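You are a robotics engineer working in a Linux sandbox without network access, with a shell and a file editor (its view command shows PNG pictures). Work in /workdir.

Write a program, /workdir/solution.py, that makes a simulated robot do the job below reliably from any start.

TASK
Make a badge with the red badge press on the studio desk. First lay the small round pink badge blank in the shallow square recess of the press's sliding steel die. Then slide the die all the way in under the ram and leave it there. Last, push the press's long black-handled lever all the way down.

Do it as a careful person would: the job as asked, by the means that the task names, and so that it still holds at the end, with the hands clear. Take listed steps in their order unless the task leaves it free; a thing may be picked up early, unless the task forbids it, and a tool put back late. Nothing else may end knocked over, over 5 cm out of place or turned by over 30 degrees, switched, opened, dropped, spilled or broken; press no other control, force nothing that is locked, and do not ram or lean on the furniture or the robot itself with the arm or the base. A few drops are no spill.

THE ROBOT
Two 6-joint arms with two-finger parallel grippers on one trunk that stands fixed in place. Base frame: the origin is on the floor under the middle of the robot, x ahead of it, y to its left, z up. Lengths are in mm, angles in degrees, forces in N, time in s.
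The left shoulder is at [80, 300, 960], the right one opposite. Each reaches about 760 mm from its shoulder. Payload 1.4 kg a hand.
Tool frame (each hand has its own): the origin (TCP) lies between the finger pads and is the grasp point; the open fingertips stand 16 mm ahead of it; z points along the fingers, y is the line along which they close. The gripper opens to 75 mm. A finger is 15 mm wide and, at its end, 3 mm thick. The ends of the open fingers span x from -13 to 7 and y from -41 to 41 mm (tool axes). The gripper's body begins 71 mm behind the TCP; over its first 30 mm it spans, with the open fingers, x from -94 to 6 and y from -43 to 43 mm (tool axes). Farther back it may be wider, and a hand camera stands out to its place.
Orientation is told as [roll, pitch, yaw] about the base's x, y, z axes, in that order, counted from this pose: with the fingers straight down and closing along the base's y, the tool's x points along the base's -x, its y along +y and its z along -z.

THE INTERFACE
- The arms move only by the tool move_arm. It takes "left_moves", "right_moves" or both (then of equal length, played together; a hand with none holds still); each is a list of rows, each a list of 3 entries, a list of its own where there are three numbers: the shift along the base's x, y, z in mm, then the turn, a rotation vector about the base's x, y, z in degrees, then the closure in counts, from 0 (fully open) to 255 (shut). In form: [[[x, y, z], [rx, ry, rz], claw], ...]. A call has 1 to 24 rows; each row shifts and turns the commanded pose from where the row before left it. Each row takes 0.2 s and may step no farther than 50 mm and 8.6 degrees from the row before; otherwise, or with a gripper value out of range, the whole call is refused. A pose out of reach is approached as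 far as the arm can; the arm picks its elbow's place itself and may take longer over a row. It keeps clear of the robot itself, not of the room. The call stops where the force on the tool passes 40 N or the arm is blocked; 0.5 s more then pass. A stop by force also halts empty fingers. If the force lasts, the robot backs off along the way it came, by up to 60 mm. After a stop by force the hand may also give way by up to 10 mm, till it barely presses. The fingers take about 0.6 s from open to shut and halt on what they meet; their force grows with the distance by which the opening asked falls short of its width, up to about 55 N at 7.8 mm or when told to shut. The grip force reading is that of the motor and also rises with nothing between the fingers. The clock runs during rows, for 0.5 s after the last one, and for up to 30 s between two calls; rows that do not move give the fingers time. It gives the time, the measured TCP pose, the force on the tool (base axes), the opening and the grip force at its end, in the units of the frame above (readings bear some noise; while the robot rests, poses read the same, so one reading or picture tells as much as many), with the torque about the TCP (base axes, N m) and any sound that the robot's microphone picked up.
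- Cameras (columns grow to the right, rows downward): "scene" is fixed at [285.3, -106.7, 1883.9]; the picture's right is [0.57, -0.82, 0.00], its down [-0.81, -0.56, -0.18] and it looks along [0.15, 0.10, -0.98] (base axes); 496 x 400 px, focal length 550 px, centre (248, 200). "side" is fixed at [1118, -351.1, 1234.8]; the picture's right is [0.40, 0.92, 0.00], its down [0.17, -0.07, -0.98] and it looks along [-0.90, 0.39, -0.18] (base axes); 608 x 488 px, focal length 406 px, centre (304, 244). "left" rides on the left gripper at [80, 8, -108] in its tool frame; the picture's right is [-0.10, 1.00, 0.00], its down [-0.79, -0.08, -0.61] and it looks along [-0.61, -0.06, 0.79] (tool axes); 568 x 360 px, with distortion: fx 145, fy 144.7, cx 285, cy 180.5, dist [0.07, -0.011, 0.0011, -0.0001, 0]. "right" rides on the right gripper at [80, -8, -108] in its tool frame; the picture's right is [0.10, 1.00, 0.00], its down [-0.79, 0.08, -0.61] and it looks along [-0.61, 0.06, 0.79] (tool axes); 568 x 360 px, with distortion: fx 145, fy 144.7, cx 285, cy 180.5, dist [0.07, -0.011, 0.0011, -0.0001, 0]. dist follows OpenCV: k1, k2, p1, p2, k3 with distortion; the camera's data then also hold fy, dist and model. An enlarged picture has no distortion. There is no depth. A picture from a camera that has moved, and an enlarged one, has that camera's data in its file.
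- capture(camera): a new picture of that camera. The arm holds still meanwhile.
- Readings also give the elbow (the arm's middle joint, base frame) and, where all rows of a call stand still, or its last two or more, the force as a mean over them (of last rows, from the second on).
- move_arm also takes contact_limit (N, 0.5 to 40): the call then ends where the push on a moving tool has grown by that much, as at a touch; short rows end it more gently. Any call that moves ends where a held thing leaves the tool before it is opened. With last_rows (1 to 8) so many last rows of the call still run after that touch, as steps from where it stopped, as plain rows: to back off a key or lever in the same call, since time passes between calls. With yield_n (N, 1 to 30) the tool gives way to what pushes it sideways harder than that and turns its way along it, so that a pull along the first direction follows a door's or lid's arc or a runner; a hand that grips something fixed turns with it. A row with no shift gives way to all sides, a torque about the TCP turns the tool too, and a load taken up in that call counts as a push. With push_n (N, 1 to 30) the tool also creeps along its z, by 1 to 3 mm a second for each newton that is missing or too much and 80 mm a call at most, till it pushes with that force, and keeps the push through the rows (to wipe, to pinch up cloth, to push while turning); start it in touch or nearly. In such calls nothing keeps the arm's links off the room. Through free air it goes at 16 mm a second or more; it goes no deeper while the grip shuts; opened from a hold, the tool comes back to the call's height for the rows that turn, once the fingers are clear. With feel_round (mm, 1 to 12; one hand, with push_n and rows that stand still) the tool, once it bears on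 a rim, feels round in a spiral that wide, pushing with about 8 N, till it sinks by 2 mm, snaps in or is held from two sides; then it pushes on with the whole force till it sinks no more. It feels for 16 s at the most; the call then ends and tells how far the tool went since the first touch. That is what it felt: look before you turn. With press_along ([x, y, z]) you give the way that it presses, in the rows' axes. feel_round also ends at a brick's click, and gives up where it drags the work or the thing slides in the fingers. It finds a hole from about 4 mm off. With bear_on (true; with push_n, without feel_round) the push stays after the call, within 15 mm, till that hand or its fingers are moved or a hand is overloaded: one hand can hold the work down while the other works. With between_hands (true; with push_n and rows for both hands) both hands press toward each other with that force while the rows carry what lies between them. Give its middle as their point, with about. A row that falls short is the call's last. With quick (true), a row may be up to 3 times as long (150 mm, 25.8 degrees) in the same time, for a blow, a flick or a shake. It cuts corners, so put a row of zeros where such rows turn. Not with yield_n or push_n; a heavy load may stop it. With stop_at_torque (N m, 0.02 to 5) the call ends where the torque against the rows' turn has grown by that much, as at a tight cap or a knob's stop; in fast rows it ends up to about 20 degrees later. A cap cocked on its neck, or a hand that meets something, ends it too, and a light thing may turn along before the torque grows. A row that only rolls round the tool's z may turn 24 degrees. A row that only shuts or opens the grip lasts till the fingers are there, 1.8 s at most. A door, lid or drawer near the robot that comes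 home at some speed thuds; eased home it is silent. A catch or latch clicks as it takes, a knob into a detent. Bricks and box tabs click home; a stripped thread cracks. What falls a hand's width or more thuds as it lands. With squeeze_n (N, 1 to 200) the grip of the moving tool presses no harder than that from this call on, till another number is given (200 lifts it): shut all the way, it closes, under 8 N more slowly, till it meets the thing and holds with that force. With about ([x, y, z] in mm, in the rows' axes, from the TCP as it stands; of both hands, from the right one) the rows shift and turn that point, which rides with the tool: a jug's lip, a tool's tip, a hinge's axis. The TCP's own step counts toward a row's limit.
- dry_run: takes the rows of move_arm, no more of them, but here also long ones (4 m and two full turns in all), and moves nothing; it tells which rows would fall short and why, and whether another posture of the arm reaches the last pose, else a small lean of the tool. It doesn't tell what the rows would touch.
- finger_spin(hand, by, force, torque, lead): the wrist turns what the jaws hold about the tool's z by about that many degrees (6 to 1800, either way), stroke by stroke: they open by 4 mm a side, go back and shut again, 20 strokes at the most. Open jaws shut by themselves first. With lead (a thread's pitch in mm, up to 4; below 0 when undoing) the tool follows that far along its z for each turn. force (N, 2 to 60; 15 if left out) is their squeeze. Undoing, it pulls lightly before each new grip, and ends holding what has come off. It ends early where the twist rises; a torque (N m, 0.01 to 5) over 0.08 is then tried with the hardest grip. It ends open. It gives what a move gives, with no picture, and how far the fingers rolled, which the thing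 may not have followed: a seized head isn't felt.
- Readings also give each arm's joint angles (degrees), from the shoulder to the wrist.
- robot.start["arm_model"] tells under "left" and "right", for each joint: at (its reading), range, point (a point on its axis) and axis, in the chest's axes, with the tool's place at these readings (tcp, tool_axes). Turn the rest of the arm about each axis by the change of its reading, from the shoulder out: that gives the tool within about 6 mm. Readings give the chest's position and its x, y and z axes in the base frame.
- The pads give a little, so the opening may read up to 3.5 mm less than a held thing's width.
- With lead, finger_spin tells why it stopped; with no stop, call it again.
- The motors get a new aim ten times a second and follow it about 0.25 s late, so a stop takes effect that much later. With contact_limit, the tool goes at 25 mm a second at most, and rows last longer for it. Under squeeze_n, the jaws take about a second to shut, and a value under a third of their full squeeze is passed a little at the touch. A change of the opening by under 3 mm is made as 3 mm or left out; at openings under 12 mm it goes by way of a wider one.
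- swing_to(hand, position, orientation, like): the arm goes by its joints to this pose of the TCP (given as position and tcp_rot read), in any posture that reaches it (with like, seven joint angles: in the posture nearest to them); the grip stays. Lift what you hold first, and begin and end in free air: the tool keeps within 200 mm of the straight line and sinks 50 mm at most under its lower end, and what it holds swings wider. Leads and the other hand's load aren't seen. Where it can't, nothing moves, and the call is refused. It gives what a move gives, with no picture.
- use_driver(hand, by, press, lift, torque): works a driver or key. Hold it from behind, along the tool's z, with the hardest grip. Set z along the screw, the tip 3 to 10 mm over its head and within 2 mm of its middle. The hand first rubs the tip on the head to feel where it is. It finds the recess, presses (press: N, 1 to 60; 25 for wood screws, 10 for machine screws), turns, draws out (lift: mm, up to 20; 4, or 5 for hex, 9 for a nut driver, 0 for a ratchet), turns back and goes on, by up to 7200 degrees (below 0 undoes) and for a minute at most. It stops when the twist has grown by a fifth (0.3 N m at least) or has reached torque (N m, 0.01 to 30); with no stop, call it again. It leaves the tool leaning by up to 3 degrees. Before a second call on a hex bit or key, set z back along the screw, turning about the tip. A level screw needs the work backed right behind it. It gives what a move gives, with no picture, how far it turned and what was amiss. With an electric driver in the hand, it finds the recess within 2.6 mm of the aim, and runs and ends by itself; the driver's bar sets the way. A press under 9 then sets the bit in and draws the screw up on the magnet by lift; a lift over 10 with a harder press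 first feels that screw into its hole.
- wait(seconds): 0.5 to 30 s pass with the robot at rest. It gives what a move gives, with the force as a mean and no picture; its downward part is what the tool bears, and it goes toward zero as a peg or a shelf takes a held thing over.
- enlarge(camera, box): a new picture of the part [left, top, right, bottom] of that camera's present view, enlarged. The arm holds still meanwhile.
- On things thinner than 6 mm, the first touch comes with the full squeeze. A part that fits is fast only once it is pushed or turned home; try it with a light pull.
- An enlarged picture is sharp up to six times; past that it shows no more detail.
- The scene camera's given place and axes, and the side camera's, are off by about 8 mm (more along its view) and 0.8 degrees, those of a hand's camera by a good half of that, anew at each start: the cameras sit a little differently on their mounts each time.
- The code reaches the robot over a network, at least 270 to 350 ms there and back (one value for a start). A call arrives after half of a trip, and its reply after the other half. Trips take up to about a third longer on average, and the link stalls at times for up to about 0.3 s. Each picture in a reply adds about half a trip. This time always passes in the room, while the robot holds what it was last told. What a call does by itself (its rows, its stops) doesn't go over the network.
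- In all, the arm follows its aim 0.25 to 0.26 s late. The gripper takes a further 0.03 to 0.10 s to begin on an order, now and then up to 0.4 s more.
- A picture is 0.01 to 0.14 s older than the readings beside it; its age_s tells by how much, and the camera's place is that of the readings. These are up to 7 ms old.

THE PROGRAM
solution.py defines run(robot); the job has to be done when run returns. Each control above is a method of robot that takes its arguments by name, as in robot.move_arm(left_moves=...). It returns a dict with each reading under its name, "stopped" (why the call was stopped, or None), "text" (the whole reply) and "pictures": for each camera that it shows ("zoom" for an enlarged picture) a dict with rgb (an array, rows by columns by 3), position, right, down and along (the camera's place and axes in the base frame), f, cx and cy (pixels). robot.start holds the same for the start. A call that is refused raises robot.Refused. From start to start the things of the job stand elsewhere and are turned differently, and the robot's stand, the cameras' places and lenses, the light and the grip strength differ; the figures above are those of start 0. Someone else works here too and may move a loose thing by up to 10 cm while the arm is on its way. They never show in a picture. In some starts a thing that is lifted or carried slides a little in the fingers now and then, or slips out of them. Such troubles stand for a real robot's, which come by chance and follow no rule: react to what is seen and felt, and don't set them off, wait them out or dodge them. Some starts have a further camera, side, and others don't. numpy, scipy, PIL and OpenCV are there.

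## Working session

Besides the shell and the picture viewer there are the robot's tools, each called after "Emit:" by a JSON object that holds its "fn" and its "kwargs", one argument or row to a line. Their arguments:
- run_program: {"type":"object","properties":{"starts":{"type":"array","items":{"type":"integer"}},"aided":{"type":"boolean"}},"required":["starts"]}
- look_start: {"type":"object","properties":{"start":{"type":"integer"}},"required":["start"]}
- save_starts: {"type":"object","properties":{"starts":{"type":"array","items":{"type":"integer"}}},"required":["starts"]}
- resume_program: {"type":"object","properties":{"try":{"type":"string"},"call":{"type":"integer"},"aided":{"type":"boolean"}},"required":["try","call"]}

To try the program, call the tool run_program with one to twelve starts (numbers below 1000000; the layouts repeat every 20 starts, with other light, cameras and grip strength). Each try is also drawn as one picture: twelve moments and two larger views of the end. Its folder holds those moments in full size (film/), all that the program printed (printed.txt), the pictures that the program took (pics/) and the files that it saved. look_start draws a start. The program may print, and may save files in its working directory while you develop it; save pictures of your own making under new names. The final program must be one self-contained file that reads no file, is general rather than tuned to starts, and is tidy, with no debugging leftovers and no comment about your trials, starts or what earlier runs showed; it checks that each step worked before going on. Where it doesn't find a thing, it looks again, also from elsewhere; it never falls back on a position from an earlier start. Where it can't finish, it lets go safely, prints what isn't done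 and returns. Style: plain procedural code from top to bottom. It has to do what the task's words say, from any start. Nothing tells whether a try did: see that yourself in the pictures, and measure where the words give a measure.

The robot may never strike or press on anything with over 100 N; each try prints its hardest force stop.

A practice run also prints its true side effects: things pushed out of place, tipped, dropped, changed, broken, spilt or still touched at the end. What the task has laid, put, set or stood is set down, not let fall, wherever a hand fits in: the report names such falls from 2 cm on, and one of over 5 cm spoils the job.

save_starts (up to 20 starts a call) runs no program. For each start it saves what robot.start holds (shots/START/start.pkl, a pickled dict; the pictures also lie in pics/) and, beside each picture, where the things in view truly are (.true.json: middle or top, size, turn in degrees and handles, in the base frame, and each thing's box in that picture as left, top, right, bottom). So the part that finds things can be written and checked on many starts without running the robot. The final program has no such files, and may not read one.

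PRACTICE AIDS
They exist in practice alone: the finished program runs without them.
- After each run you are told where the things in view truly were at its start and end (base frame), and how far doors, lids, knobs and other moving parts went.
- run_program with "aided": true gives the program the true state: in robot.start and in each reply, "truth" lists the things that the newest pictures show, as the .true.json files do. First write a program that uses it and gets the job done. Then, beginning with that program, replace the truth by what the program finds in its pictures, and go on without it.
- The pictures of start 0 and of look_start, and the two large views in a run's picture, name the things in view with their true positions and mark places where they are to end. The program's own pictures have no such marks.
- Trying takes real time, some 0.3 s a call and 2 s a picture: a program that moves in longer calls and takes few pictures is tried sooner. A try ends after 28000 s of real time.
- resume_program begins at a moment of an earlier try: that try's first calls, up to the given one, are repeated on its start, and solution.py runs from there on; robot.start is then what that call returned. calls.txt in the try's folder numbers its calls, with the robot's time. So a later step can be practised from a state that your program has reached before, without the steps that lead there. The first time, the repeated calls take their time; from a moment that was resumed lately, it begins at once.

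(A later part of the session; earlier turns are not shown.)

```bash
cd /workdir && ls && cat build.sh && wc -l see.py act.py && cat see.py
```

```text
__pycache__
act.py
act_old.py
act_v2.py
ba.pkl
ba.py
build.sh
dbg.py
dev.py
devwrap.py
find.py
kin.py
lev_test.py
lg.sh
mos.py
pics
rect.py
runs
see.py
see_v2.py
shots
show.py
solution.py
start0
summ.py
t1.py
t10.py
t11.py
t12.py
t13.py
t14.py
t15.py
t16.py
t17.py
t18.py
t19.py
t2.py
t20.py
t21.py
t22.py
t23.py
t24.py
t3.py
t4.py
t5.py
t6.py
t7.py
t8.py
t9.py
views.pkl
vis.py
x_data.py
x_land.py
x_spring.py
xlib.py
#!/bin/sh
# dev: build.sh [extra.py]   final: build.sh final
cd /workdir
if [ "$1" = final ]; then cat see.py act.py | grep -v '^ *note(' > solution.py; else cat see.py act.py $1 devwrap.py > solution.py; fi
python3 -m py_compile solution.py
  477 see.py
  683 act.py
 1160 total
"""Makes a badge: lays the blank in the die's recess, slides the die under the ram, pushes the lever down.

Lengths are in mm, angles in degrees, forces in N. A pose or frame is a pair (position, rotation matrix).
The press frame has its origin under the middle of the base, u along the slide, v to the left and z up.
"""
import cv2
import numpy as np
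from scipy.optimize import least_squares
from scipy.spatial.transform import Rotation

UP = np.array([0., 0., 1.])
DOWNWARD = np.diag([-1., 1., -1.])

# The things of the job.
BLANK_RADIUS, BLANK_HEIGHT, RING_RADIUS = 19.5, 4., 15.72
DIE_U, DIE_TOP, DIE_TRAVEL = -80.15, 39.95, 115.
RECESS_U, RECESS_DEPTH, RECESS_PLAY = -79.9, 3., 1.1
KNOB_U, KNOB_TOP = -135.15, 61.9
PIVOT_U, PIVOT_Z, LEVER_LENGTH = 102., 190., 231.
LEVER_UP, LEVER_DOWN = 55., 3.8  # the lever's rise at rest, and with the ram on the blank
RED, STEEL, BLACK, WOOD, NOTHING = range(5)

# In tool axes: the corner on which a forward-leaning fingertip touches down, and its end as the hand's camera sees it.
TIP, APEX = np.array([7., 0., 16.]), np.array([5., 0., 15.1])
# The joints' stiffness in N mm/rad, from the shoulder to the wrist, and the most that a push may bend one of them.
STIFFNESS, MOST_GIVE = np.array([80e3, 80e3, 80e3, 10e3, 10e3, 10e3]), 9.5
# The elbow's angle when the arm is stretched.
STRETCHED = 14.
# A turn of the joints that takes the hand a little up and forward.
DETOUR = np.array([1., -1.5, -1.5, -1.5, 0., 0.])
# The fingers' opening round the blank, their flattest lean at the desk, and how deep they fork the lever's handle.
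OPENING, FLATTEST, FORK_DEPTH = 54., 50., 56.


# ---------------------------------------------------------------- geometry

def turn(vector):
    return Rotation.from_rotvec(np.asarray(vector, float), degrees=True).as_matrix()


def twist(rotation):
    return Rotation.from_matrix(rotation).as_rotvec(degrees=True)


def length(vector):
    return np.linalg.norm(vector, axis=-1)


def unit(vector):
    return vector / np.maximum(length(vector), 1e-9)[..., None]


def heading(vector):
    return np.degrees(np.arctan2(vector[1], vector[0]))


def tilt_to(normal):
    """The shortest rotation that takes the vertical to this normal."""
    axis = np.cross(UP, normal)
    return turn(axis / max(length(axis), 1e-15) * np.degrees(np.arctan2(length(axis), normal[2])))


def place(frame, points):
    return frame[0] + np.asarray(points, float) @ frame[1].T


def local(frame, points):
    return (np.asarray(points, float) - frame[0]) @ frame[1]


def circle(centre, normal, radius, angles):
    flat = np.c_[np.cos(angles), np.sin(angles), 0 * angles]
    return centre + np.multiply.outer(radius, flat @ tilt_to(normal).T)


# ---------------------------------------------------------------- pictures

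def eye_of(picture):
    """The camera's pose; its axes are the picture's right, down and along."""
    u, _, vt = np.linalg.svd(np.array([picture['right'], picture['down'], picture['along']]).T)
    return np.array(picture['position'], float), u @ vt


def pixels(picture, eye, points):
    seen = local(eye, points)
    xy = seen[..., :2] / np.maximum(seen[..., 2:], 1e-3)
    if 'dist' in picture:
        r2 = np.minimum((xy ** 2).sum(-1, keepdims=True), 6.)
        xy = xy * (1 + picture['dist'][0] * r2 + picture['dist'][1] * r2 ** 2)
    return xy * [picture['f'], picture.get('fy', picture['f'])] + [picture['cx'] - .5, picture['cy'] - .5]


def ray_of(picture, eye, pixel):
    """The line of sight through a pixel of a picture that has no distortion."""
    xy = (np.asarray(pixel) + .5 - [picture['cx'], picture['cy']]) / picture['f']
    return unit(eye[1] @ np.r_[xy, 1.])


def inside(picture, px, margin=2):
    rows, columns = picture['rgb'].shape[:2]
    return ((px > margin) & (px < np.array([columns, rows]) - 1 - margin)).all(-1)


def sample(image, px):
    grid = px.reshape(len(px), -1, 2).astype(np.float32)
    values = cv2.remap(image, grid[..., 0], grid[..., 1], cv2.INTER_LINEAR, borderMode=cv2.BORDER_REPLICATE)
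    return values.reshape(px.shape[:-1])


def channels(picture):
    """Redness, in which the desk is neutral, and brightness."""
    rgb = picture['rgb'].astype(np.float32)
    return rgb @ np.float32([1, -2, 1]), rgb.mean(2)


def pinkness(rgb):
    logs = np.log(rgb.astype(np.float32) + 5)
    red, blue = logs[..., 0] - logs[..., 1], logs[..., 2] - logs[..., 1]
    return np.clip(np.minimum(np.minimum(red - .15, .95 - red), blue + .48) / .16, 0, 1)


def top_view(picture, eye, image, height, corner, size, step):
    """The image laid out on a level plane; columns run along x and rows along y."""
    x, y = np.meshgrid(corner[0] + step * np.arange(size[0]), corner[1] + step * np.arange(size[1]))
    points = np.stack([x, y, np.full(x.shape, height)], -1)
    px = pixels(picture, eye, points)
    return sample(image, px) * (inside(picture, px, 0) & (unit(points - eye[0]) @ eye[1][:, 2] > .35))


# ---------------------------------------------------------------- seeing the press

def press_parts(slide):
    """Boxes (low corner, high corner, rounding, colour, outline points per edge) and upright posts."""
    die = DIE_U + slide
    boxes = [((-140, -75, 0), (140, 75, 16), 4, RED, (90, 50, 6)),
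             ((-130.1, 36.4, 16), (70.5, 44.15, 24), 1, STEEL, (70, 3, 2)),
             ((-130.1, -44.15, 16), (70.5, -36.4, 24), 1, STEEL, (70, 3, 2)),
             ((die - 33.65, -33.65, 16), (die + 33.65, 33.65, DIE_TOP), 2, STEEL, (30, 30, 8)),
             ((die - 62.05, -11.7, 28), (die - 33.65, 11.7, 38), 1.5, BLACK, (10, 8, 2)),
             ((81, -21.7, 16), (125, 21.7, 190), 4, RED, (8, 8, 30)),
             ((15.3, -21.9, 115.6), (85, 21.9, 150), 4, RED, (12, 8, 8))]
    posts = [(KNOB_U + slide, 7.8, 38, KNOB_TOP, BLACK), (35, 24, 60, 80, STEEL), (35, 8, 80, 180, STEEL)]
    return boxes, posts


def first_hit(parts, origin, rays, skip=-1):
    """Distance to, and colour of, the first part that each ray meets."""
    rays = np.where(np.abs(rays) < 1e-9, 1e-9, rays)
    far = np.where(rays[:, 2] < 0, -origin[2] / rays[:, 2], 1e6)
    colour = np.where(rays[:, 2] < 0, WOOD, NOTHING)
    spans = []
    for low, high, _, kind, _ in parts[0]:
        a, b = (low - origin) / rays, (high - origin) / rays
        spans.append((np.minimum(a, b).max(1), np.maximum(a, b).min(1), kind))
    for u, radius, bottom, top, kind in parts[1]:
        offset, square = origin[:2] - [u, 0], (rays[:, :2] ** 2).sum(1)
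        middle = -rays[:, :2] @ offset / square
        half = np.sqrt(np.maximum(middle ** 2 - (offset @ offset - radius ** 2) / square, 0))
        a, b = (bottom - origin[2]) / rays[:, 2], (top - origin[2]) / rays[:, 2]
        spans.append((np.maximum(middle - half, np.minimum(a, b)), np.minimum(middle + half, np.maximum(a, b)), kind))
    for number, (near, back, kind) in enumerate(spans):
        hit = (near < back) & (near > 0) & (near < far) & (skip != number)
        far, colour = np.where(hit, near, far), np.where(hit, kind, colour)
    return far, colour


def outline(parts, origin):
    """Points on the parts' outlines as seen from origin, with outward normals, part numbers and colours."""
    pieces = []

    def add(points, normals, number, kind, keep):
        pieces.append((points[keep], normals[keep], np.full(keep.sum(), number), np.full(keep.sum(), kind)))

    for number, (low, high, rounding, kind, counts) in enumerate(parts[0]):
        ends = {-1: np.array(low) + rounding, 1: np.array(high) - rounding}
        for axis, a, b in ((0, 1, 2), (1, 0, 2), (2, 0, 1)):
            for side_a, side_b in ((-1, -1), (-1, 1), (1, -1), (1, 1)):
                if kind == STEEL and (axis == 2 or side_b < 0 or origin[2] < high[2]):
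                    continue
                points = np.linspace(ends[-1], ends[1], 2 * counts[axis] + 1)[1::2]
                points[:, a], points[:, b] = ends[side_a][a], ends[side_b][b]
                normals = unit(np.cross(np.eye(3)[axis], points - origin))
                normals *= np.sign(normals[:, a] * side_a + normals[:, b] * side_b)[:, None]
                keep = (normals[:, a] * side_a >= 0) & (normals[:, b] * side_b >= 0)
                add(points + rounding * normals, normals, number, kind, keep)
    u, radius, bottom, top, kind = parts[1][0]
    towards = (origin - [u, 0, 0]) * [1, 1, 0]
    sine = min(radius / length(towards), 1)
    for side in (-1, 1):
        normal = unit(towards) * sine + side * np.cross(UP, unit(towards)) * np.sqrt(1 - sine ** 2)
        points = np.linspace([u, 0, bottom + 3], [u, 0, top - 3], 10) + radius * normal
        add(points, np.tile(normal, (10, 1)), len(parts[0]), kind, np.ones(10, bool))
    radial = circle(0, UP, 1., np.linspace(0, 2 * np.pi, 24, endpoint=False))
    points = [u, 0, top - 1] + (radius - 1) * radial
    normals = unit(np.cross(np.cross(UP, radial), points - origin))
    normals *= np.sign((normals * (radial + UP)).sum(1))[:, None]
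    add(points + normals, normals, len(parts[0]), kind, ((normals * radial).sum(1) >= 0) & (normals[:, 2] >= 0))
    return [np.concatenate(column) for column in zip(*pieces)]


def visible_edges(picture, eye, parts):
    """The outline points in view, their normals, what changes outward (1 redder, -1 less red, 2 brighter) and
    which of them slide with the die."""
    points, normals, numbers, kinds = outline(parts, eye[0])
    px = pixels(picture, eye, points)
    keep = inside(picture, px, 4) & (unit(points - eye[0]) @ eye[1][:, 2] > .3)
    if 'hidden' in picture:
        keep &= sample(picture['hidden'], px) < .5
    behind = []
    for offset in (-1.5, 0, 1.5, 3):
        far, colour = first_hit(parts, eye[0], unit(points + offset * normals - eye[0]), numbers)
        keep &= far > length(points - eye[0]) - 2
        behind.append(colour)
    back = behind[2]
    change = np.select([(kinds != RED) & (back == RED), (kinds == RED) & (back == WOOD),
                        (kinds == BLACK) & ((back == STEEL) | (back == WOOD))], [1, -1, 2])
    keep &= (behind[1] == back) & (behind[3] == back) & (change != 0)
    return points[keep], normals[keep], change[keep], np.isin(numbers[keep], (3, 4, 7))


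def trace_edges(picture, eye, points, normals, change, reach):
    """Where the picture shows each edge within reach pixels, the direction across it, and whether it does."""
    red, light = channels(picture)
    px = pixels(picture, eye, points)
    along = unit(pixels(picture, eye, points + .2 * np.cross(normals, unit(points - eye[0]))) - px)
    across = along[:, ::-1] * [1, -1]
    across *= np.sign((across * (pixels(picture, eye, points + .2 * normals) - px)).sum(1))[:, None]
    steps = np.arange(-reach - 3, reach + 3.01, .5)
    grid = (px[:, None, None] + steps[:, None, None] * across[:, None, None]
            + np.arange(-2, 3)[:, None] * along[:, None, None])
    profile = np.where((change == 2)[:, None], sample(light, grid).mean(2),
                       sample(red, grid).mean(2) * np.sign(change)[:, None])
    taps = np.arange(-6, 7) * .5
    kernel = taps * np.exp(-taps ** 2 / 2.88)
    slope = cv2.filter2D(profile.astype(np.float32), -1, np.float32(kernel / (kernel @ taps))[None])[:, 6:-6]
    steps = steps[6:-6]
    best = np.argmax(slope * np.exp(-.5 * (steps / reach) ** 2), 1)
    peak = np.clip(best, 1, len(steps) - 2)
    a, b, c = (slope[np.arange(len(peak)), peak + k] for k in (-1, 0, 1))
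    offset = steps[peak] + .5 * np.clip((a - c) / np.minimum(2 * (a - 2 * b + c), -1e-6), -1, 1)
    return px + offset[:, None] * across, across, (best == peak) & (b > 2.5)


def aim_at_press(picture, eye, parts, span):
    """Turns the camera by up to span degrees so that the model lies best on the picture."""
    points, normals, change, _ = visible_edges(picture, eye, parts)
    points, normals, change = points[change != 2], normals[change != 2], change[change != 2]
    if len(points) < 20:
        return eye
    red, light = channels(picture)
    distance = np.median(length(points - eye[0]))
    image = cv2.GaussianBlur(red / (light + 25), (0, 0), max(1.5 * picture['f'] / distance, .7))
    pairs = np.stack([points + 3 * normals, points - 3 * normals], 1)
    angles = np.arange(-span, span + .01, np.degrees(2.5 / distance))
    best = (-1, eye)
    for spin in Rotation.from_rotvec([(a, b, c) for a in angles for b in angles for c in (-5, -2.5, 0, 2.5, 5)],
                                     degrees=True).as_matrix():
        px = pixels(picture, (eye[0], eye[1] @ spin), pairs)
        values = sample(image, px)
        score = (np.tanh(3 * (values[:, 0] - values[:, 1]) * change) * inside(picture, px).all(1)).mean()
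        if score > best[0]:
            best = (score, (eye[0], eye[1] @ spin))
    return best[1]


def fit_press(picture, camera, frame, slide, reaches, span=0, level=0.):
    """Fits the press's model to a picture. Returns its frame, the die's slide and the share of the edges that fit."""
    eye = local(frame, camera[0]), frame[1].T @ camera[1]
    if span:
        eye = aim_at_press(picture, eye, press_parts(slide), span)
    for reach in reaches:
        points, normals, change, sliding = visible_edges(picture, eye, press_parts(slide))
        if len(points) < 40:
            return frame, slide, 0.
        found, across, good = trace_edges(picture, eye, points, normals, change, reach)
        pivot = points.mean(0)

        def moved_eye(x):
            spin = turn(x[:3])
            return pivot + spin @ (eye[0] - pivot) + x[3:6], spin @ eye[1]

        def misses(x):
            trial = moved_eye(x)
            px = pixels(picture, trial, points + np.outer(sliding, [x[6] * (reach < 6), 0, 0]))
            slant = np.degrees(camera[1] @ trial[1].T @ UP)[:2]
            return np.r_[((px - found) * across).sum(1)[good], .3 * x, np.tile(slant * level, 20)]

        fit = least_squares(misses, np.zeros(7), loss='cauchy', f_scale=max(reach / 6, .5))
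        eye, slide = moved_eye(fit.x), slide + fit.x[6]
    fits = np.zeros(len(points), bool)
    fits[good] = np.abs(fit.fun[:good.sum()]) < 1
    rotation = camera[1] @ eye[1].T
    return (camera[0] - rotation @ eye[0], rotation), slide, min(fits.mean(), .2 + fits[sliding].sum() / max(sliding.sum(), 20))


def press_guesses(picture):
    """Frames in which the red base, with the steel die on it, matches a picture from afar; the best come first."""
    red, light = channels(picture)
    image = np.clip((red / (light + 25) - .25) / .3, 0, 1)
    step, corner = 5., np.array([0., -900.])
    x, y = np.meshgrid(*[step * np.arange(-36, 37)] * 2)
    matches = []
    for height in np.arange(650., 851., 40.):
        top = top_view(picture, eye_of(picture), image, height + 20, corner, (220, 360), step)
        for yaw in range(-180, 180, 5):
            u, v, _ = np.tensordot(turn([0, 0, -yaw]), [x, y, 0 * x], 1)
            pattern = np.select([(abs(u - DIE_U) < 38) & (abs(v) < 44), (abs(u) < 140) & (abs(v) < 75),
                                 (abs(u) < 165) & (abs(v) < 100)], [-1.5, 1., -1.])
            scores = cv2.filter2D(top, -1, np.float32(pattern))
            row, column = np.unravel_index(scores.argmax(), scores.shape)
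            matches.append((scores.max(), np.r_[corner + step * np.array([column, row]), height], yaw))
    matches.sort(key=lambda match: -match[0])
    frames = []
    for _, origin, yaw in matches:
        rotation = turn([0, 0, yaw])
        if all(length(origin - other[0]) > 35 or rotation[:, 0] @ other[1][:, 0] < .9 for other in frames):
            frames.append((origin, rotation))
        if len(frames) == 8:
            break
    return frames


def press_from_afar(picture):
    """The best fit of the press to a fixed camera's picture."""
    fits = [fit_press(picture, eye_of(picture), guess, 0., (5, 4, 3, 2), level=1.) for guess in press_guesses(picture)]
    return max(fits, key=lambda fit: fit[2])


# ---------------------------------------------------------------- seeing the blank

def blank_guesses(picture, eye, height, count=3):
    """Places at this height where a pink patch of the blank's size shows; the best come first."""
    step, corner = 3., np.array([100., -750.])
    top = top_view(picture, eye, pinkness(picture['rgb']), height, corner, (270, 500), step)
    radius = np.hypot(*np.meshgrid(*[step * np.arange(-13, 14)] * 2))
    disc, rim = radius < 17, (radius > 25) & (radius < 38)
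    scores = cv2.filter2D(top, -1, np.float32(disc / disc.sum() - rim / rim.sum()))
    guesses = []
    while len(guesses) < count and scores.max() > .15:
        row, column = np.unravel_index(scores.argmax(), scores.shape)
        guesses.append(np.r_[corner + step * np.array([column, row]), height])
        cv2.circle(scores, (int(column), int(row)), 14, 0, -1)
    return guesses


def match_ring(picture, eye, centre, normal, slant):
    """Searches an enlarged picture for the blank's printed ring, at about this distance and within this slant."""
    distance = local(eye, centre)[2]
    size = RING_RADIUS * picture['f'] / distance
    kernel = cv2.getStructuringElement(cv2.MORPH_ELLIPSE, (int(size / 10) * 2 + 3,) * 2)
    rgb = cv2.GaussianBlur(picture['rgb'].astype(np.float32), (0, 0), .8)
    ground = cv2.morphologyEx(rgb, cv2.MORPH_CLOSE, kernel)
    dark = np.clip((ground - rgb)[..., 0] / (ground[..., 0] + 10) - .03, 0, .15) / .15 * pinkness(ground)
    shrink = min(24 / size, 1)
    dark = cv2.resize(cv2.dilate(dark, np.ones((int(1.5 / shrink),) * 2)), None, fx=shrink, fy=shrink,
                      interpolation=cv2.INTER_AREA)
    dark = cv2.GaussianBlur(dark, (0, 0), .6)
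    angles = np.linspace(0, 2 * np.pi, 90, endpoint=False)
    tilts = np.arange(-slant, slant + .01, 4.)
    best = (-1,)
    for scale in (.85, .92, 1., 1.08, 1.17):
        for trial in [turn([a, b, 0]) @ normal for a in tilts for b in tilts]:
            ring = pixels(picture, eye, circle(centre, trial, RING_RADIUS * scale, angles))
            cells = np.clip(np.rint((ring - pixels(picture, eye, centre)) * shrink), -40, 40).astype(int) + 40
            pattern = np.zeros((81, 81), np.float32)
            np.add.at(pattern, (cells[:, 1], cells[:, 0]), 1 / len(angles))
            scores = cv2.filter2D(dark, -1, pattern, borderType=cv2.BORDER_CONSTANT)
            if scores.max() > best[0]:
                best = (scores.max(), np.unravel_index(scores.argmax(), scores.shape)[::-1], scale, trial)
    _, cell, scale, trial = best
    ray = ray_of(picture, eye, (np.array(cell) + .5) / shrink - .5)
    spin = Rotation.align_vectors([ray], [unit(centre - eye[0])])[0].as_matrix()
    return eye[0] + ray * length(centre - eye[0]) / scale, spin @ trial


def fit_ring(picture, eye, centre, normal, firm=.02):
    """Fits the printed ring. Returns the middle of the blank's top, its normal and the share of the ring that fits."""
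    red = picture['rgb'][..., 0].astype(np.float32)
    angles = np.linspace(0, 2 * np.pi, 120, endpoint=False)
    rows, first = np.arange(len(angles)), normal
    for reach in (2.5, 2., 1.5, 1.):
        radii = RING_RADIUS + np.arange(-reach - 1.5, reach + 1.51, .1)
        grid = pixels(picture, eye, circle(centre, normal, radii, angles)).transpose(1, 0, 2)
        profile = cv2.GaussianBlur(sample(red, grid), (0, 0), 3, sigmaY=.7)
        beside = np.minimum(profile[:, :-30], profile[:, 30:])
        depth = (beside - profile[:, 15:-15]) / (beside + 10)
        dip = np.argmax(depth, 1) + 15
        dip += np.argmin(profile[rows[:, None], dip[:, None] + np.arange(-4, 5)], 1) - 4
        a, b, c = (profile[rows, dip + k] for k in (-2, 0, 2))
        radius = radii[dip] + .2 * np.clip((a - c) / np.maximum(2 * (a - 2 * b + c), 1e-6), -1, 1)
        good = (depth.max(1) > .05) & inside(picture, grid).all(1)
        if 'hidden' in picture:
            good &= sample(picture['hidden'], grid[rows, dip]) < .5
        if good.sum() < 20:
            return centre, normal, 0.
        found = pixels(picture, eye, centre + radius[:, None] * circle(0, normal, 1., angles))[good]
        along = unit(pixels(picture, eye, circle(centre, normal, RING_RADIUS, angles[good] + .01))
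                     - pixels(picture, eye, circle(centre, normal, RING_RADIUS, angles[good])))

        def misses(x):
            trial = turn([x[3], x[4], 0]) @ normal
            gaps = pixels(picture, eye, circle(centre + x[:3], trial, RING_RADIUS, angles[good])) - found
            return np.r_[gaps[:, 0] * along[:, 1] - gaps[:, 1] * along[:, 0],
                         np.degrees(trial - first) * firm, x[:3] * .02]

        fit = least_squares(misses, np.zeros(5), loss='cauchy', f_scale=max(reach - .6, .4))
        centre, normal = centre + fit.x[:3], turn([fit.x[3], fit.x[4], 0]) @ normal
    return centre, normal, (np.abs(fit.fun[:-6]) < .8).sum() / len(angles)


# ---------------------------------------------------------------- seeing the hand

def hand_hulls(width):
    """Corners, in tool axes, of convex shapes that hold the two fingers and the gripper's body."""
    sections = ((17, -6, 6, 0, 3.5), (-20, -30, 7, -1, 11), (-71, -94, 7, -3, 26))
    fingers = [np.array([[x, side * (width / 2 + y), z] for z, *spans in sections for x in spans[:2] for y in spans[2:]])
               for side in (-1, 1)]
    return fingers + [np.array([[x, y, z] for x in (-94, 8) for y in (-50, 50) for z in (-71, -105)])]


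def cover(picture, eye, shapes, margin):
    """Marks the pixels behind these convex shapes as hidden."""
    hidden = picture.setdefault('hidden', np.zeros(picture['rgb'].shape[:2], np.float32))
    for corners in shapes:
        hull = cv2.convexHull(np.clip(pixels(picture, eye, corners), -5000, 5000).astype(np.int32))
        cv2.fillConvexPoly(hidden, hull, 1)
        cv2.polylines(hidden, [hull], True, 1, 1 + 2 * margin)


def fingertips(width):
    return np.array([APEX + [0, side * (width / 2 + 1.3), 0] for side in (-1, 1)])


def find_tips(picture, backdrop, eye, tool, width):
    """The fingertips' pixels, told from a like picture with the fingers elsewhere; None where they don't stand out."""
    red, behind = (cv2.GaussianBlur(p['rgb'][..., 0].astype(np.float32), (0, 0), .8) for p in (picture, backdrop))
    behind = cv2.erode(behind, np.ones((9, 9)))
    expected = pixels(picture, eye, place(tool, fingertips(width)))
    across = unit(expected[1] - expected[0])
    scale = length(expected[1] - expected[0]) / (width + 2.6)
    ahead = across[::-1] * [1, -1]
    ahead *= np.sign(ahead @ (expected.mean(0) - pixels(picture, eye, place(tool, [-10, 0, -10]))))
    px = np.stack(np.meshgrid(np.arange(red.shape[1]), np.arange(red.shape[0])), -1)
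    found = []
    for guess in expected:
        forward, sideways = (px - guess) @ ahead / scale, (px - guess) @ across / scale
        window = (np.abs(sideways) < 16) & (forward > -20) & (forward < 16)
        core = window & (red < .55 * behind)
        if core.sum() < 100:
            return None
        dark = np.median(red[core])
        mask = window & (red < .6 * dark + .4 * behind) & (behind > 1.5 * dark)
        _, labels, stats, _ = cv2.connectedComponentsWithStats(np.uint8(mask))
        finger = labels == 1 + np.argmax(stats[1:, cv2.CC_STAT_AREA])
        end = forward[finger].max()
        middle = sideways[finger & (forward > end - 1.2)].mean()
        if behind[np.hypot(forward - end, sideways - middle) < 4].min() < 1.7 * dark:
            return None
        found.append(guess + scale * (end * ahead + middle * across))
    return np.array(found)


# ---------------------------------------------------------------- seeing what stands round the press

def clutter_in(picture, frame, shapes):
    """Points (u, v) on the outlines of the dark, bulky things on the desk, leaving out these convex shapes."""
    camera = eye_of(picture)
    handle = place(frame, [[u, v, z] for u in (-50, -10) for v in (-60, 60) for z in (360, 400)])
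    cover(picture, camera, shapes + [handle], 6)
    eye, step, corner = (local(frame, camera[0]), frame[1].T @ camera[1]), 3., np.array([-450., -450.])
    red, hidden = (top_view(picture, eye, image, 0., corner, (300, 300), step)
                   for image in (picture['rgb'][..., 0].astype(np.float32) + 1, picture['hidden']))
    dark = np.uint8((red > 0) & (red < .4 * np.percentile(red[red > 0], 80)) & (hidden < .5))
    dark = cv2.morphologyEx(dark, cv2.MORPH_OPEN, np.ones((3, 3)))
    outlines = [line[::2, 0] for line in cv2.findContours(dark, cv2.RETR_EXTERNAL, cv2.CHAIN_APPROX_NONE)[0]
                if cv2.contourArea(line) * step ** 2 > 2500]
    return corner + step * np.vstack(outlines + [np.zeros((0, 2))])
```

```bash
cd /workdir && sed -n 1,420p act.py
```

```text
# ---------------------------------------------------------------- the arm

def new_arm(robot, hand):
    """What is known of one arm. Its skew is the rotation from the tool's true orientation to the one that is read."""
    model = robot.start['arm_model'][hand]
    joints = [number for number, axis in enumerate(model['axis']) if any(axis)]
    chest = np.array(robot.start['chest position']), np.array(robot.start['chest axes']).T
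    u, _, vt = np.linalg.svd(chest[1] @ np.array(model['tool_axes']).T)
    arm = {'hand': hand, 'side': 1 if hand == 'left' else -1, 'joints': joints,
           'angles': np.array(model['at'])[joints], 'limits': np.array(model['range'])[joints],
           'points': place(chest, np.array(model['point'])[joints]),
           'axes': unit(np.array(model['axis'])[joints] @ chest[1].T), 'home': (place(chest, model['tcp']), u @ vt),
           'claw': 0, 'skew': np.eye(3), 'lens': robot.start['pictures'][hand], 'lens shift': None, 'failed yaws': []}
    take_readings(arm, robot.start)
    arm['aim'] = arm['read']
    eye = eye_of(arm['lens'])
    arm['mount'] = local(arm['read'], eye[0]), arm['read'][1].T @ eye[1]
    return arm


def take_readings(arm, reply):
    hand = arm['hand']
    rotation = Rotation.from_euler('xyz', reply[hand + '_tcp_rot'], degrees=True).as_matrix() @ DOWNWARD
    arm['read'] = np.array(reply[hand + '_position'], float), rotation
    arm['posture'] = np.array(reply[hand + '_joint angles'], float)[arm['joints']]
    arm['width'] = reply[hand + '_gripper_width']


def tool_of(arm):
    return arm['read'][0], arm['skew'].T @ arm['read'][1]


def chain(arm, angles):
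    """The tool's pose and the joints' points and axes at these joint angles."""
    link, points, axes = (np.zeros(3), np.eye(3)), [], []
    spins = Rotation.from_rotvec(arm['axes'] * (angles - arm['angles'])[:, None], degrees=True).as_matrix()
    for point, axis, spin in zip(arm['points'], arm['axes'], spins):
        points.append(place(link, point))
        axes.append(link[1] @ axis)
        link = place(link, point - spin @ point), link[1] @ spin
    return (place(link, arm['home'][0]), link[1] @ arm['home'][1]), np.array(points), np.array(axes)


def arm_hulls(arm):
    """Corners of convex shapes that hold the arm's links, its hand and the hand's camera."""
    ball = 75 * np.vstack([np.eye(3), -np.eye(3)])
    points = np.vstack([chain(arm, arm['posture'])[1], place(arm['read'], arm['mount'][0])])
    hand = np.vstack([points[-2] + ball, place(arm['read'], np.vstack(hand_hulls(arm['width'])))])
    return [np.vstack([a + ball, b + ball]) for a, b in zip(points, points[1:])] + [hand]


def bearing_to(arm, point):
    return heading(point - arm['points'][0])


def joint_angles(arm, pose, margin):
    """The joint angles for a pose, this far within their limits; None where it is out of reach."""
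    angles = arm['angles'].copy()
    angles[0] += arm['axes'][0][2] * (bearing_to(arm, pose[0]) - bearing_to(arm, arm['home'][0]))
    low, high = arm['limits'][:, 0] + margin, arm['limits'][:, 1] - margin
    low[2] = STRETCHED + 4 * margin
    for _ in range(30):
        tool, points, axes = chain(arm, angles)
        error = np.r_[pose[0] - tool[0], 200 * np.radians(twist(arm['skew'] @ pose[1] @ tool[1].T))]
        if length(error) < .2:
            return angles
        jacobian = np.c_[np.cross(axes, tool[0] - points), 200 * axes].T
        step = np.degrees(np.linalg.solve(jacobian.T @ jacobian + 25 * np.eye(6), jacobian.T @ error))
        angles = np.clip(angles + step * min(1, 25 / np.abs(step).max()), low, high)
    return None


def leaning(yaw, pitch, roll=0.):
    """The tool's orientation with the fingers leaning from straight down by pitch, toward the heading yaw."""
    return turn([0, 0, yaw]) @ turn([0, -pitch, 0]) @ DOWNWARD @ turn([0, 0, roll])


def with_tip_at(point, rotation):
    return point - rotation @ TIP, rotation


def shifted(pose, shift):
    return pose[0] + shift, pose[1]


def least_pitch(arm, pose_at, lowest, highest=90.):
    """The smallest pitch at which pose_at(pitch) is in easy reach, or failing that, in reach; else None."""
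    for margin in (8., 6., 4.):
        for pitch in np.arange(lowest, highest + .1, 2.):
            if joint_angles(arm, pose_at(pitch), margin) is not None:
                return pitch
    return None


def within_reach(arm, aim):
    """The command, drawn toward the shoulder where it would stretch the arm."""
    inward = unit((arm['points'][0] - aim[0]) * [1, 1, 0])
    for pull in np.arange(0., 40., 2.):
        if joint_angles(arm, (aim[0] + pull * inward, arm['skew'].T @ aim[1]), 3.) is not None:
            return shifted(aim, pull * inward)
    return aim


def command(robot, arm, aims, width=None, stride=40., **options):
    """Takes the commanded pose through these poses, as they are read. Returns whether the arm went on to the end."""
    if width is not None:
        arm['claw'] = int(np.clip(round((75 - width) * 3.4), 0, 255))
    rows = []
    for aim in aims:
        aim = within_reach(arm, aim)
        shift, spin = aim[0] - arm['aim'][0], twist(aim[1] @ arm['aim'][1].T)
        count = int(max(length(shift) / stride, length(spin) / 7)) + 1
        rows += [[(shift / count).tolist(), (spin / count).tolist(), arm['claw']]] * count
        arm['aim'] = aim
    for first in range(0, len(rows), 24):
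        reply = robot.move_arm(**{arm['hand'] + '_moves': rows[first:first + 24]}, **options)
        take_readings(arm, reply)
        if reply['stopped']:
            arm['aim'] = arm['read']
            return False
    return True


def aim_for(arm, pose, gain=1.):
    """The command for a true pose, allowing for how the tool trails its command now."""
    spin = turn(gain * twist(arm['skew'] @ pose[1] @ arm['read'][1].T))
    return arm['aim'][0] + gain * (pose[0] - arm['read'][0]), spin @ arm['aim'][1]


def move(robot, arm, poses, width=None, stride=40., within=None):
    """Goes through true poses; with within, it corrects the last one until it is that near."""
    went = command(robot, arm, [aim_for(arm, pose) for pose in poses], width, stride)
    for _ in range(3):
        if went and within and length(arm['read'][0] - poses[-1][0]) > within:
            went = command(robot, arm, [aim_for(arm, poses[-1])], stride=stride)
    return went


def set_fingers(robot, arm, width, **options):
    return command(robot, arm, [arm['aim']], width, **options)


def land(robot, arm, aim):
    """Comes down on a commanded pose from the same side in every joint, so that their friction acts alike each time."""
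    here, off = chain(arm, arm['posture'])[0], chain(arm, arm['posture'] + DETOUR)[0]
    shift, spin = off[0] - here[0], twist(off[1] @ here[1].T)
    way = [(aim[0] + share * shift, turn(share * spin) @ aim[1]) for share in (1, 1, 2 / 3, 1 / 3, 0, 0, 0)]
    return command(robot, arm, [shifted(arm['aim'], 10 * UP)] + way, stride=25.)


def travel(robot, arm, press, pose, width):
    """Goes to a pose in free air, above the die and its knob and round the front of the press's head."""
    frame, rotation = press['frame'], tool_of(arm)[1]
    here, there = local(frame, tool_of(arm)[0]), local(frame, pose[0])
    start, end = np.maximum(here, [-np.inf, -np.inf, 95]), np.maximum(there, [-np.inf, -np.inf, 95])
    way = [(start, rotation), (end, pose[1])]
    if any(u > -90 and abs(v) < 110 for u, v, _ in np.linspace(start, end, 20)):
        front = [-100, np.inf, np.inf]
        way[1:1] = [(np.minimum(start, front), rotation), (np.minimum(end, front), pose[1])]
    went = move(robot, arm, [(place(frame, spot), turned) for spot, turned in way], width, within=8.)
    if went and there[2] < 95:
        went = move(robot, arm, [pose], stride=20., within=10.)
    note('travel', there, 'miss', tool_of(arm)[0] - pose[0], 'elbow', arm['posture'][2])
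    return went


def pressing_aim(arm, angles, point, force):
    """The command under which the soft joints keep these angles while the hand puts that force on a point."""
    _, points, axes = chain(arm, angles)
    give = np.degrees(np.cross(axes, point - points) @ force / STIFFNESS)
    return chain(arm, angles + give * MOST_GIVE / max(np.abs(give).max(), MOST_GIVE))[0]


def push_home(robot, arm, stations, slack, most):
    """Pushes a handle through stations (tool pose, point of contact, direction) until it stands at its stop.

    The force grows, up to most, where the hand falls behind. Returns whether the hand came to a stand within slack
    of the last station and stayed there under a harder push."""
    arm['aim'], force, stalls = arm['read'], 2., 0
    for pose, point, way in stations:
        angles = joint_angles(arm, pose, 0.)
        went = command(robot, arm, [pressing_aim(arm, angles, point, force * way)], stride=20.)
        behind = (pose[0] - arm['read'][0]) @ way
        note('station', 'force', force, 'behind', behind, 'off', arm['read'][0] - pose[0])
        if not went or behind < -3 * slack:
            return False
        force = np.clip(force + np.clip(.12 * behind, -2, 3), 0, most - 6)
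    while stalls < 3 and force < most and behind > -1.5 * slack:
        force, before = force + 2, behind
        if not command(robot, arm, [pressing_aim(arm, angles, point, force * way)] * 3, stride=10.):
            return abs(before) < slack / 2
        behind = (pose[0] - arm['read'][0]) @ way
        stalls = stalls + 1 if before - behind < 2 and behind < slack else 0
        note('stop', 'force', force, 'behind', behind, 'off', arm['read'][0] - pose[0])
    return stalls == 3


# ---------------------------------------------------------------- looking

def enlarged(robot, camera, lens, eye, point, radius):
    """An enlarged picture of what lies within radius of a point."""
    size = np.array(lens['rgb'].shape[1::-1])
    centre = pixels(lens, eye, point)
    extent = length(pixels(lens, eye, point + radius * eye[1].T[:2]) - centre).max()
    half = size * np.clip(extent / size[1], 1 / 12, 1 / 2)
    centre = np.clip(centre, half, size - half)
    box = [int(round(edge)) for edge in np.r_[centre - half, centre + half]]
    return dict(robot.enlarge(camera=camera, box=box)['pictures']['zoom'])


def hand_eye(arm):
    """The true pose of the hand's camera."""
    tool = tool_of(arm)
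    shift = 0 if arm['lens shift'] is None else arm['lens shift']
    return place(tool, arm['mount'][0] + shift), tool[1] @ arm['mount'][1]


def hand_picture(robot, arm, point, radius):
    """An enlarged picture from the hand's camera, with the fingers marked as hidden, and the camera's pose."""
    picture = enlarged(robot, arm['hand'], arm['lens'], hand_eye(arm), point, radius)
    position, axes = eye_of(picture)
    rotation = axes @ arm['mount'][1].T
    arm['read'] = position - rotation @ arm['mount'][0], rotation
    margin = int((5 if arm['lens shift'] is None else 1) * picture['f'] / 145)
    cover(picture, hand_eye(arm), [place(tool_of(arm), hull) for hull in hand_hulls(arm['width'])], margin)
    return picture, hand_eye(arm)


def straighten(arm, rotation, point):
    """Books a rotation that the hand's camera wrongly sees as the arm's skew, and corrects a point seen with it."""
    arm['skew'] = arm['skew'] @ rotation
    return arm['read'][0] + rotation.T @ (point - arm['read'][0])


def find_press(robot, arms):
    """Finds the press and what stands round it with the fixed cameras, drawing the hands back if they are in the way."""
    for attempt in range(3):
        pictures = [dict(robot.capture(camera=camera)['pictures'][camera])
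                    for camera in ('scene', 'side')[:attempt + 1] if camera in robot.start['pictures']]
        for picture in pictures:
            frame, slide, share = press_from_afar(picture)
            note('afar', frame[0], share)
            if share > .7 - .08 * attempt:
                frame = frame[0], turn([0, 0, heading(frame[1][:, 0])])
                clutter = clutter_in(pictures[0], frame, [hull for arm in arms for hull in arm_hulls(arm)])
                return {'frame': frame, 'frame from afar': frame, 'slide': slide, 'clutter': clutter, 'surveyed': False}
        for arm in arms:
            move(robot, arm, [shifted(tool_of(arm), [-50, 50 * arm['side'], 20])])
    raise RuntimeError('the press was not found')


def look_at_press(robot, arm, press, rough=False, blank=None):
    """Measures the press, and with it the arm's skew, with the hand's camera. Returns whether the model fitted."""
    frame = press['frame']
    target = place(frame, [(-70 if rough else -95) + press['slide'] * .4, 0, 30])
    picture, eye = hand_picture(robot, arm, target, 125 if rough else 82)
    if blank is not None:
        cover(picture, eye, [circle(blank, UP, 23., np.arange(12) * np.pi / 6)], 6)
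    for span in (0, 10 if rough else 6) if press['surveyed'] else (10,):
        seen, slide, share = fit_press(picture, eye, frame, press['slide'], (24, 16, 12, 8, 5, 5, 3, 2), span)
        note('press', 'span', span, 'share', share, 'slide', slide, 'shift', local(frame, place(seen, [-80, 0, 40])) - [-80, 0, 40], 'turn', twist(seen[1] @ frame[1].T))
        if share > (.62 if span else .7) and length(twist(seen[1] @ frame[1].T)) < 14:
            press['frame'] = straighten(arm, seen[1] @ frame[1].T, seen[0]), frame[1]
            press['slide'], press['surveyed'] = slide, True
            return True
    return False


def survey(robot, arm, press):
    """Looks at the press from above its front end, and from elsewhere if need be. Returns whether it was measured."""
    for spot in ([-115, 10, 115], [-150, 40, 130], [-130, -20, 150]):
        point, yaw = place(press['frame'], np.multiply(spot, [1, arm['side'], 1])), die_yaw(arm, press)
        pitch = least_pitch(arm, lambda pitch: with_tip_at(point, leaning(yaw, pitch)), 34.)
        if pitch is not None:
            travel(robot, arm, press, with_tip_at(point, leaning(yaw, pitch)), 70)
            if look_at_press(robot, arm, press, rough=True):
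                return True
    return False


def measure_lens_shift(robot, arm):
    """How far the hand's camera sits off its given place, from the fingertips at two openings; None if unclear."""
    shots = []
    for width in (24, 70):
        command(robot, arm, [arm['aim']] * 2, width)
        picture, eye = hand_picture(robot, arm, place(tool_of(arm), APEX), 42)
        shots.append((picture, eye, tool_of(arm), arm['width']))
    found = [find_tips(shot[0], other[0], *shot[1:]) for shot, other in zip(shots, shots[::-1])]
    note('tips', found[0] is not None, found[1] is not None)
    if any(tips is None for tips in found):
        return None

    def misses(x):
        return np.ravel([pixels(picture, (eye[0] + tool[1] @ x[:3], eye[1] @ turn([0, 0, x[3]])),
                                place(tool, fingertips(width))) - tips
                         for (picture, eye, tool, width), tips in zip(shots, found)])

    fit = least_squares(misses, np.zeros(4))
    note('lens', fit.x, 'res', fit.fun)
    return fit.x[:3] if np.abs(fit.fun).max() < 2.5 and length(fit.x[:3]) < 25 else None


def calibrate_lens(robot, arm, press):
    """Holds the fingertips over bare desk beside the press, one place after another, until they can be measured."""
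    spots = np.array([[-240, 130, 28], [-175, 140, 28], [-100, 150, 28], [-220, 180, 22], [-140, -130, 28]])
    points = place(press['frame'], spots * [1, arm['side'], 1])
    for point in sorted(points, key=lambda point: abs(length(point - arm['points'][0]) - 480)):
        yaw = bearing_to(arm, point)
        pitch = least_pitch(arm, lambda pitch: with_tip_at(point, leaning(yaw, pitch)), 20., FLATTEST)
        if pitch is not None and travel(robot, arm, press, with_tip_at(point, leaning(yaw, pitch)), 70):
            arm['lens shift'] = measure_lens_shift(robot, arm)
            if arm['lens shift'] is not None:
                press['frame'] = shifted(press['frame'], leaning(die_yaw(arm, press), 34.) @ arm['lens shift'])
                return
    raise RuntimeError('the fingertips cannot be made out')


def ring_in(picture, eye, centre, normal, slant):
    """The middle of the blank's top and its normal, if the picture shows it near this place."""
    fit = fit_ring(picture, eye, centre, normal)
    if fit[2] < .9:
        fit = max(fit, fit_ring(picture, eye, *match_ring(picture, eye, centre, normal, slant)), key=lambda fit: fit[2])
    note('ring', fit[0], np.degrees(fit[1][:2]), 'share', fit[2])
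    return fit[:2] if fit[2] > .6 else None


def look_at_blank(robot, arm, centre, normal=UP, slack=12., slant=8.):
    return ring_in(*hand_picture(robot, arm, centre, BLANK_RADIUS + slack), centre, normal, slant)


def blank_from_afar(robot, arm, press):
    """Roughly where the blank lies in the press's frame; None if no camera sees it."""
    for camera in (arm['hand'], 'scene', 'side') if press['surveyed'] else ('scene', 'side'):
        if camera not in robot.start['pictures']:
            continue
        whole = robot.capture(camera=camera)['pictures'][camera]
        frame = press['frame' if camera == arm['hand'] else 'frame from afar']
        eye = hand_eye(arm) if camera == arm['hand'] else eye_of(whole)
        for guess in blank_guesses(whole, eye, frame[0][2] + BLANK_HEIGHT):
            picture = enlarged(robot, camera, whole, eye, guess, 45)
            centre, _, share = fit_ring(picture, eye, *match_ring(picture, eye, guess, UP, 8.), firm=.2)
            note('blank afar', camera, centre, share)
            if share > .6:
                origin = local(frame, eye[0]) - BLANK_HEIGHT * UP
                ray = unit(centre - eye[0]) @ frame[1]
                return origin + ray * first_hit(press_parts(press['slide']), origin, ray[None])[0][0] + BLANK_HEIGHT * UP
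    return None


# ---------------------------------------------------------------- the blank

def die_yaw(arm, press):
    """The hand's heading at the die, from which its camera looks past the knob."""
    return heading(press['frame'][1][:, 0]) - 21 * arm['side']


def die_pitch(arm, press):
    """The least lean of the fingers with which they reach the die; the blank has to be taken with as much."""
    spot = place(press['frame'], [DIE_U + press['slide'], 0, DIE_TOP])
    pitch = least_pitch(arm, lambda pitch: with_tip_at(spot, leaning(die_yaw(arm, press), pitch)), 28., FLATTEST - 4)
    return FLATTEST - 2 if pitch is None else pitch


def off_recess(press, centre):
    """How far the middle of the blank's top is from where it belongs, in the press's axes."""
    return local(press['frame'], centre) - [RECESS_U + press['slide'], 0, DIE_TOP - RECESS_DEPTH + BLANK_HEIGHT]


def on_die(press, centre):
    return np.abs(off_recess(press, centre)[:2]).max() < 30


def seated(press, centre, normal):
    """Whether the blank lies flat in the recess; one that hangs on the rim leans by over four degrees."""
    offset, tilt = off_recess(press, centre), np.degrees(length(normal[:2]))
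    note('seat', offset, 'tilt', tilt)
    return np.abs(offset[:2]).max() < RECESS_PLAY + 2 and offset[2] < 3 and tilt < 2.2


def room_at_press(press, tool):
    """How far the open fingers and the hand's camera stay from the press."""
    boxes, posts = press_parts(press['slide'])
    spans = [box[:2] for box in boxes] + [((u - r, -r, low), (u + r, r, high)) for u, r, low, high, _ in posts]
    fingers = [[x, side * (OPENING / 2 + y), z] for side in (-1, 1)
               for x, y, z in ((7, 4, 8), (-8, 4, 16), (7, 7, -5), (-25, 7, -5), (7, 15, -40), (7, 25, -75), (-94, 25, -75))]
    spots = local(press['frame'], place(tool, fingers + [[100, y, z] for y in (-25, 25) for z in (-90, -125)]))
    return min(np.maximum(low - spots, spots - high).max(1).min() for low, high in spans)


def room_at_clutter(press, tool):
    """How far the hand, seen from above, stays from the things round the press."""
    hand = local(press['frame'], place(tool, np.vstack(hand_hulls(OPENING) + [[100, 0, -110]])))[:, :2]
    hull = cv2.convexHull(np.float32(hand))
    near = press['clutter'][length(press['clutter'] - hand.mean(0)) < 160]
    return min((-cv2.pointPolygonTest(hull, tuple(point), True) for point in near), default=100.)


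def grasp_turn(arm, press, centre, normal=UP):
    """Heading and pitch at which the arm reaches the blank with ease and the hand is clear of what stands near."""
    lowest, straight = die_pitch(arm, press), bearing_to(arm, centre)
    choices = []
    for yaw in [die_yaw(arm, press)] if on_die(press, centre) else straight + np.arange(-50, 51, 10):
        for pitch in np.arange(lowest, FLATTEST + .1, 2.):
            tool = with_tip_at(centre - BLANK_HEIGHT * normal, tilt_to(normal) @ leaning(yaw, pitch))
            merit = (3 * min(room_at_press(press, tool), 4) + min(room_at_clutter(press, tool), 20)
                     - abs(yaw - straight) / 10 - pitch / 4 - 2 * max(pitch + 4 - FLATTEST, 0)
                     - 12 * sum(abs(yaw - failed) < 15 for failed in arm['failed yaws']))
            choices += [(merit + 2 * margin, yaw, pitch, margin, tool) for margin in (8., 6., 4.)]
    for _, yaw, pitch, margin, tool in sorted(choices, key=lambda choice: -choice[0]):
        if joint_angles(arm, tool, margin) is not None:
            note('turn', yaw - straight, 'pitch', pitch, 'margin', margin, 'room', room_at_press(press, tool), room_at_clutter(press, tool))
            return yaw, pitch
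    raise RuntimeError('the blank lies out of reach')


def look_from_above(robot, arm, press, spot):
    """Takes the hand over a place in the press's frame and looks for the blank there."""
    near = abs(spot[0]) < 175 and abs(spot[1]) < 110
```

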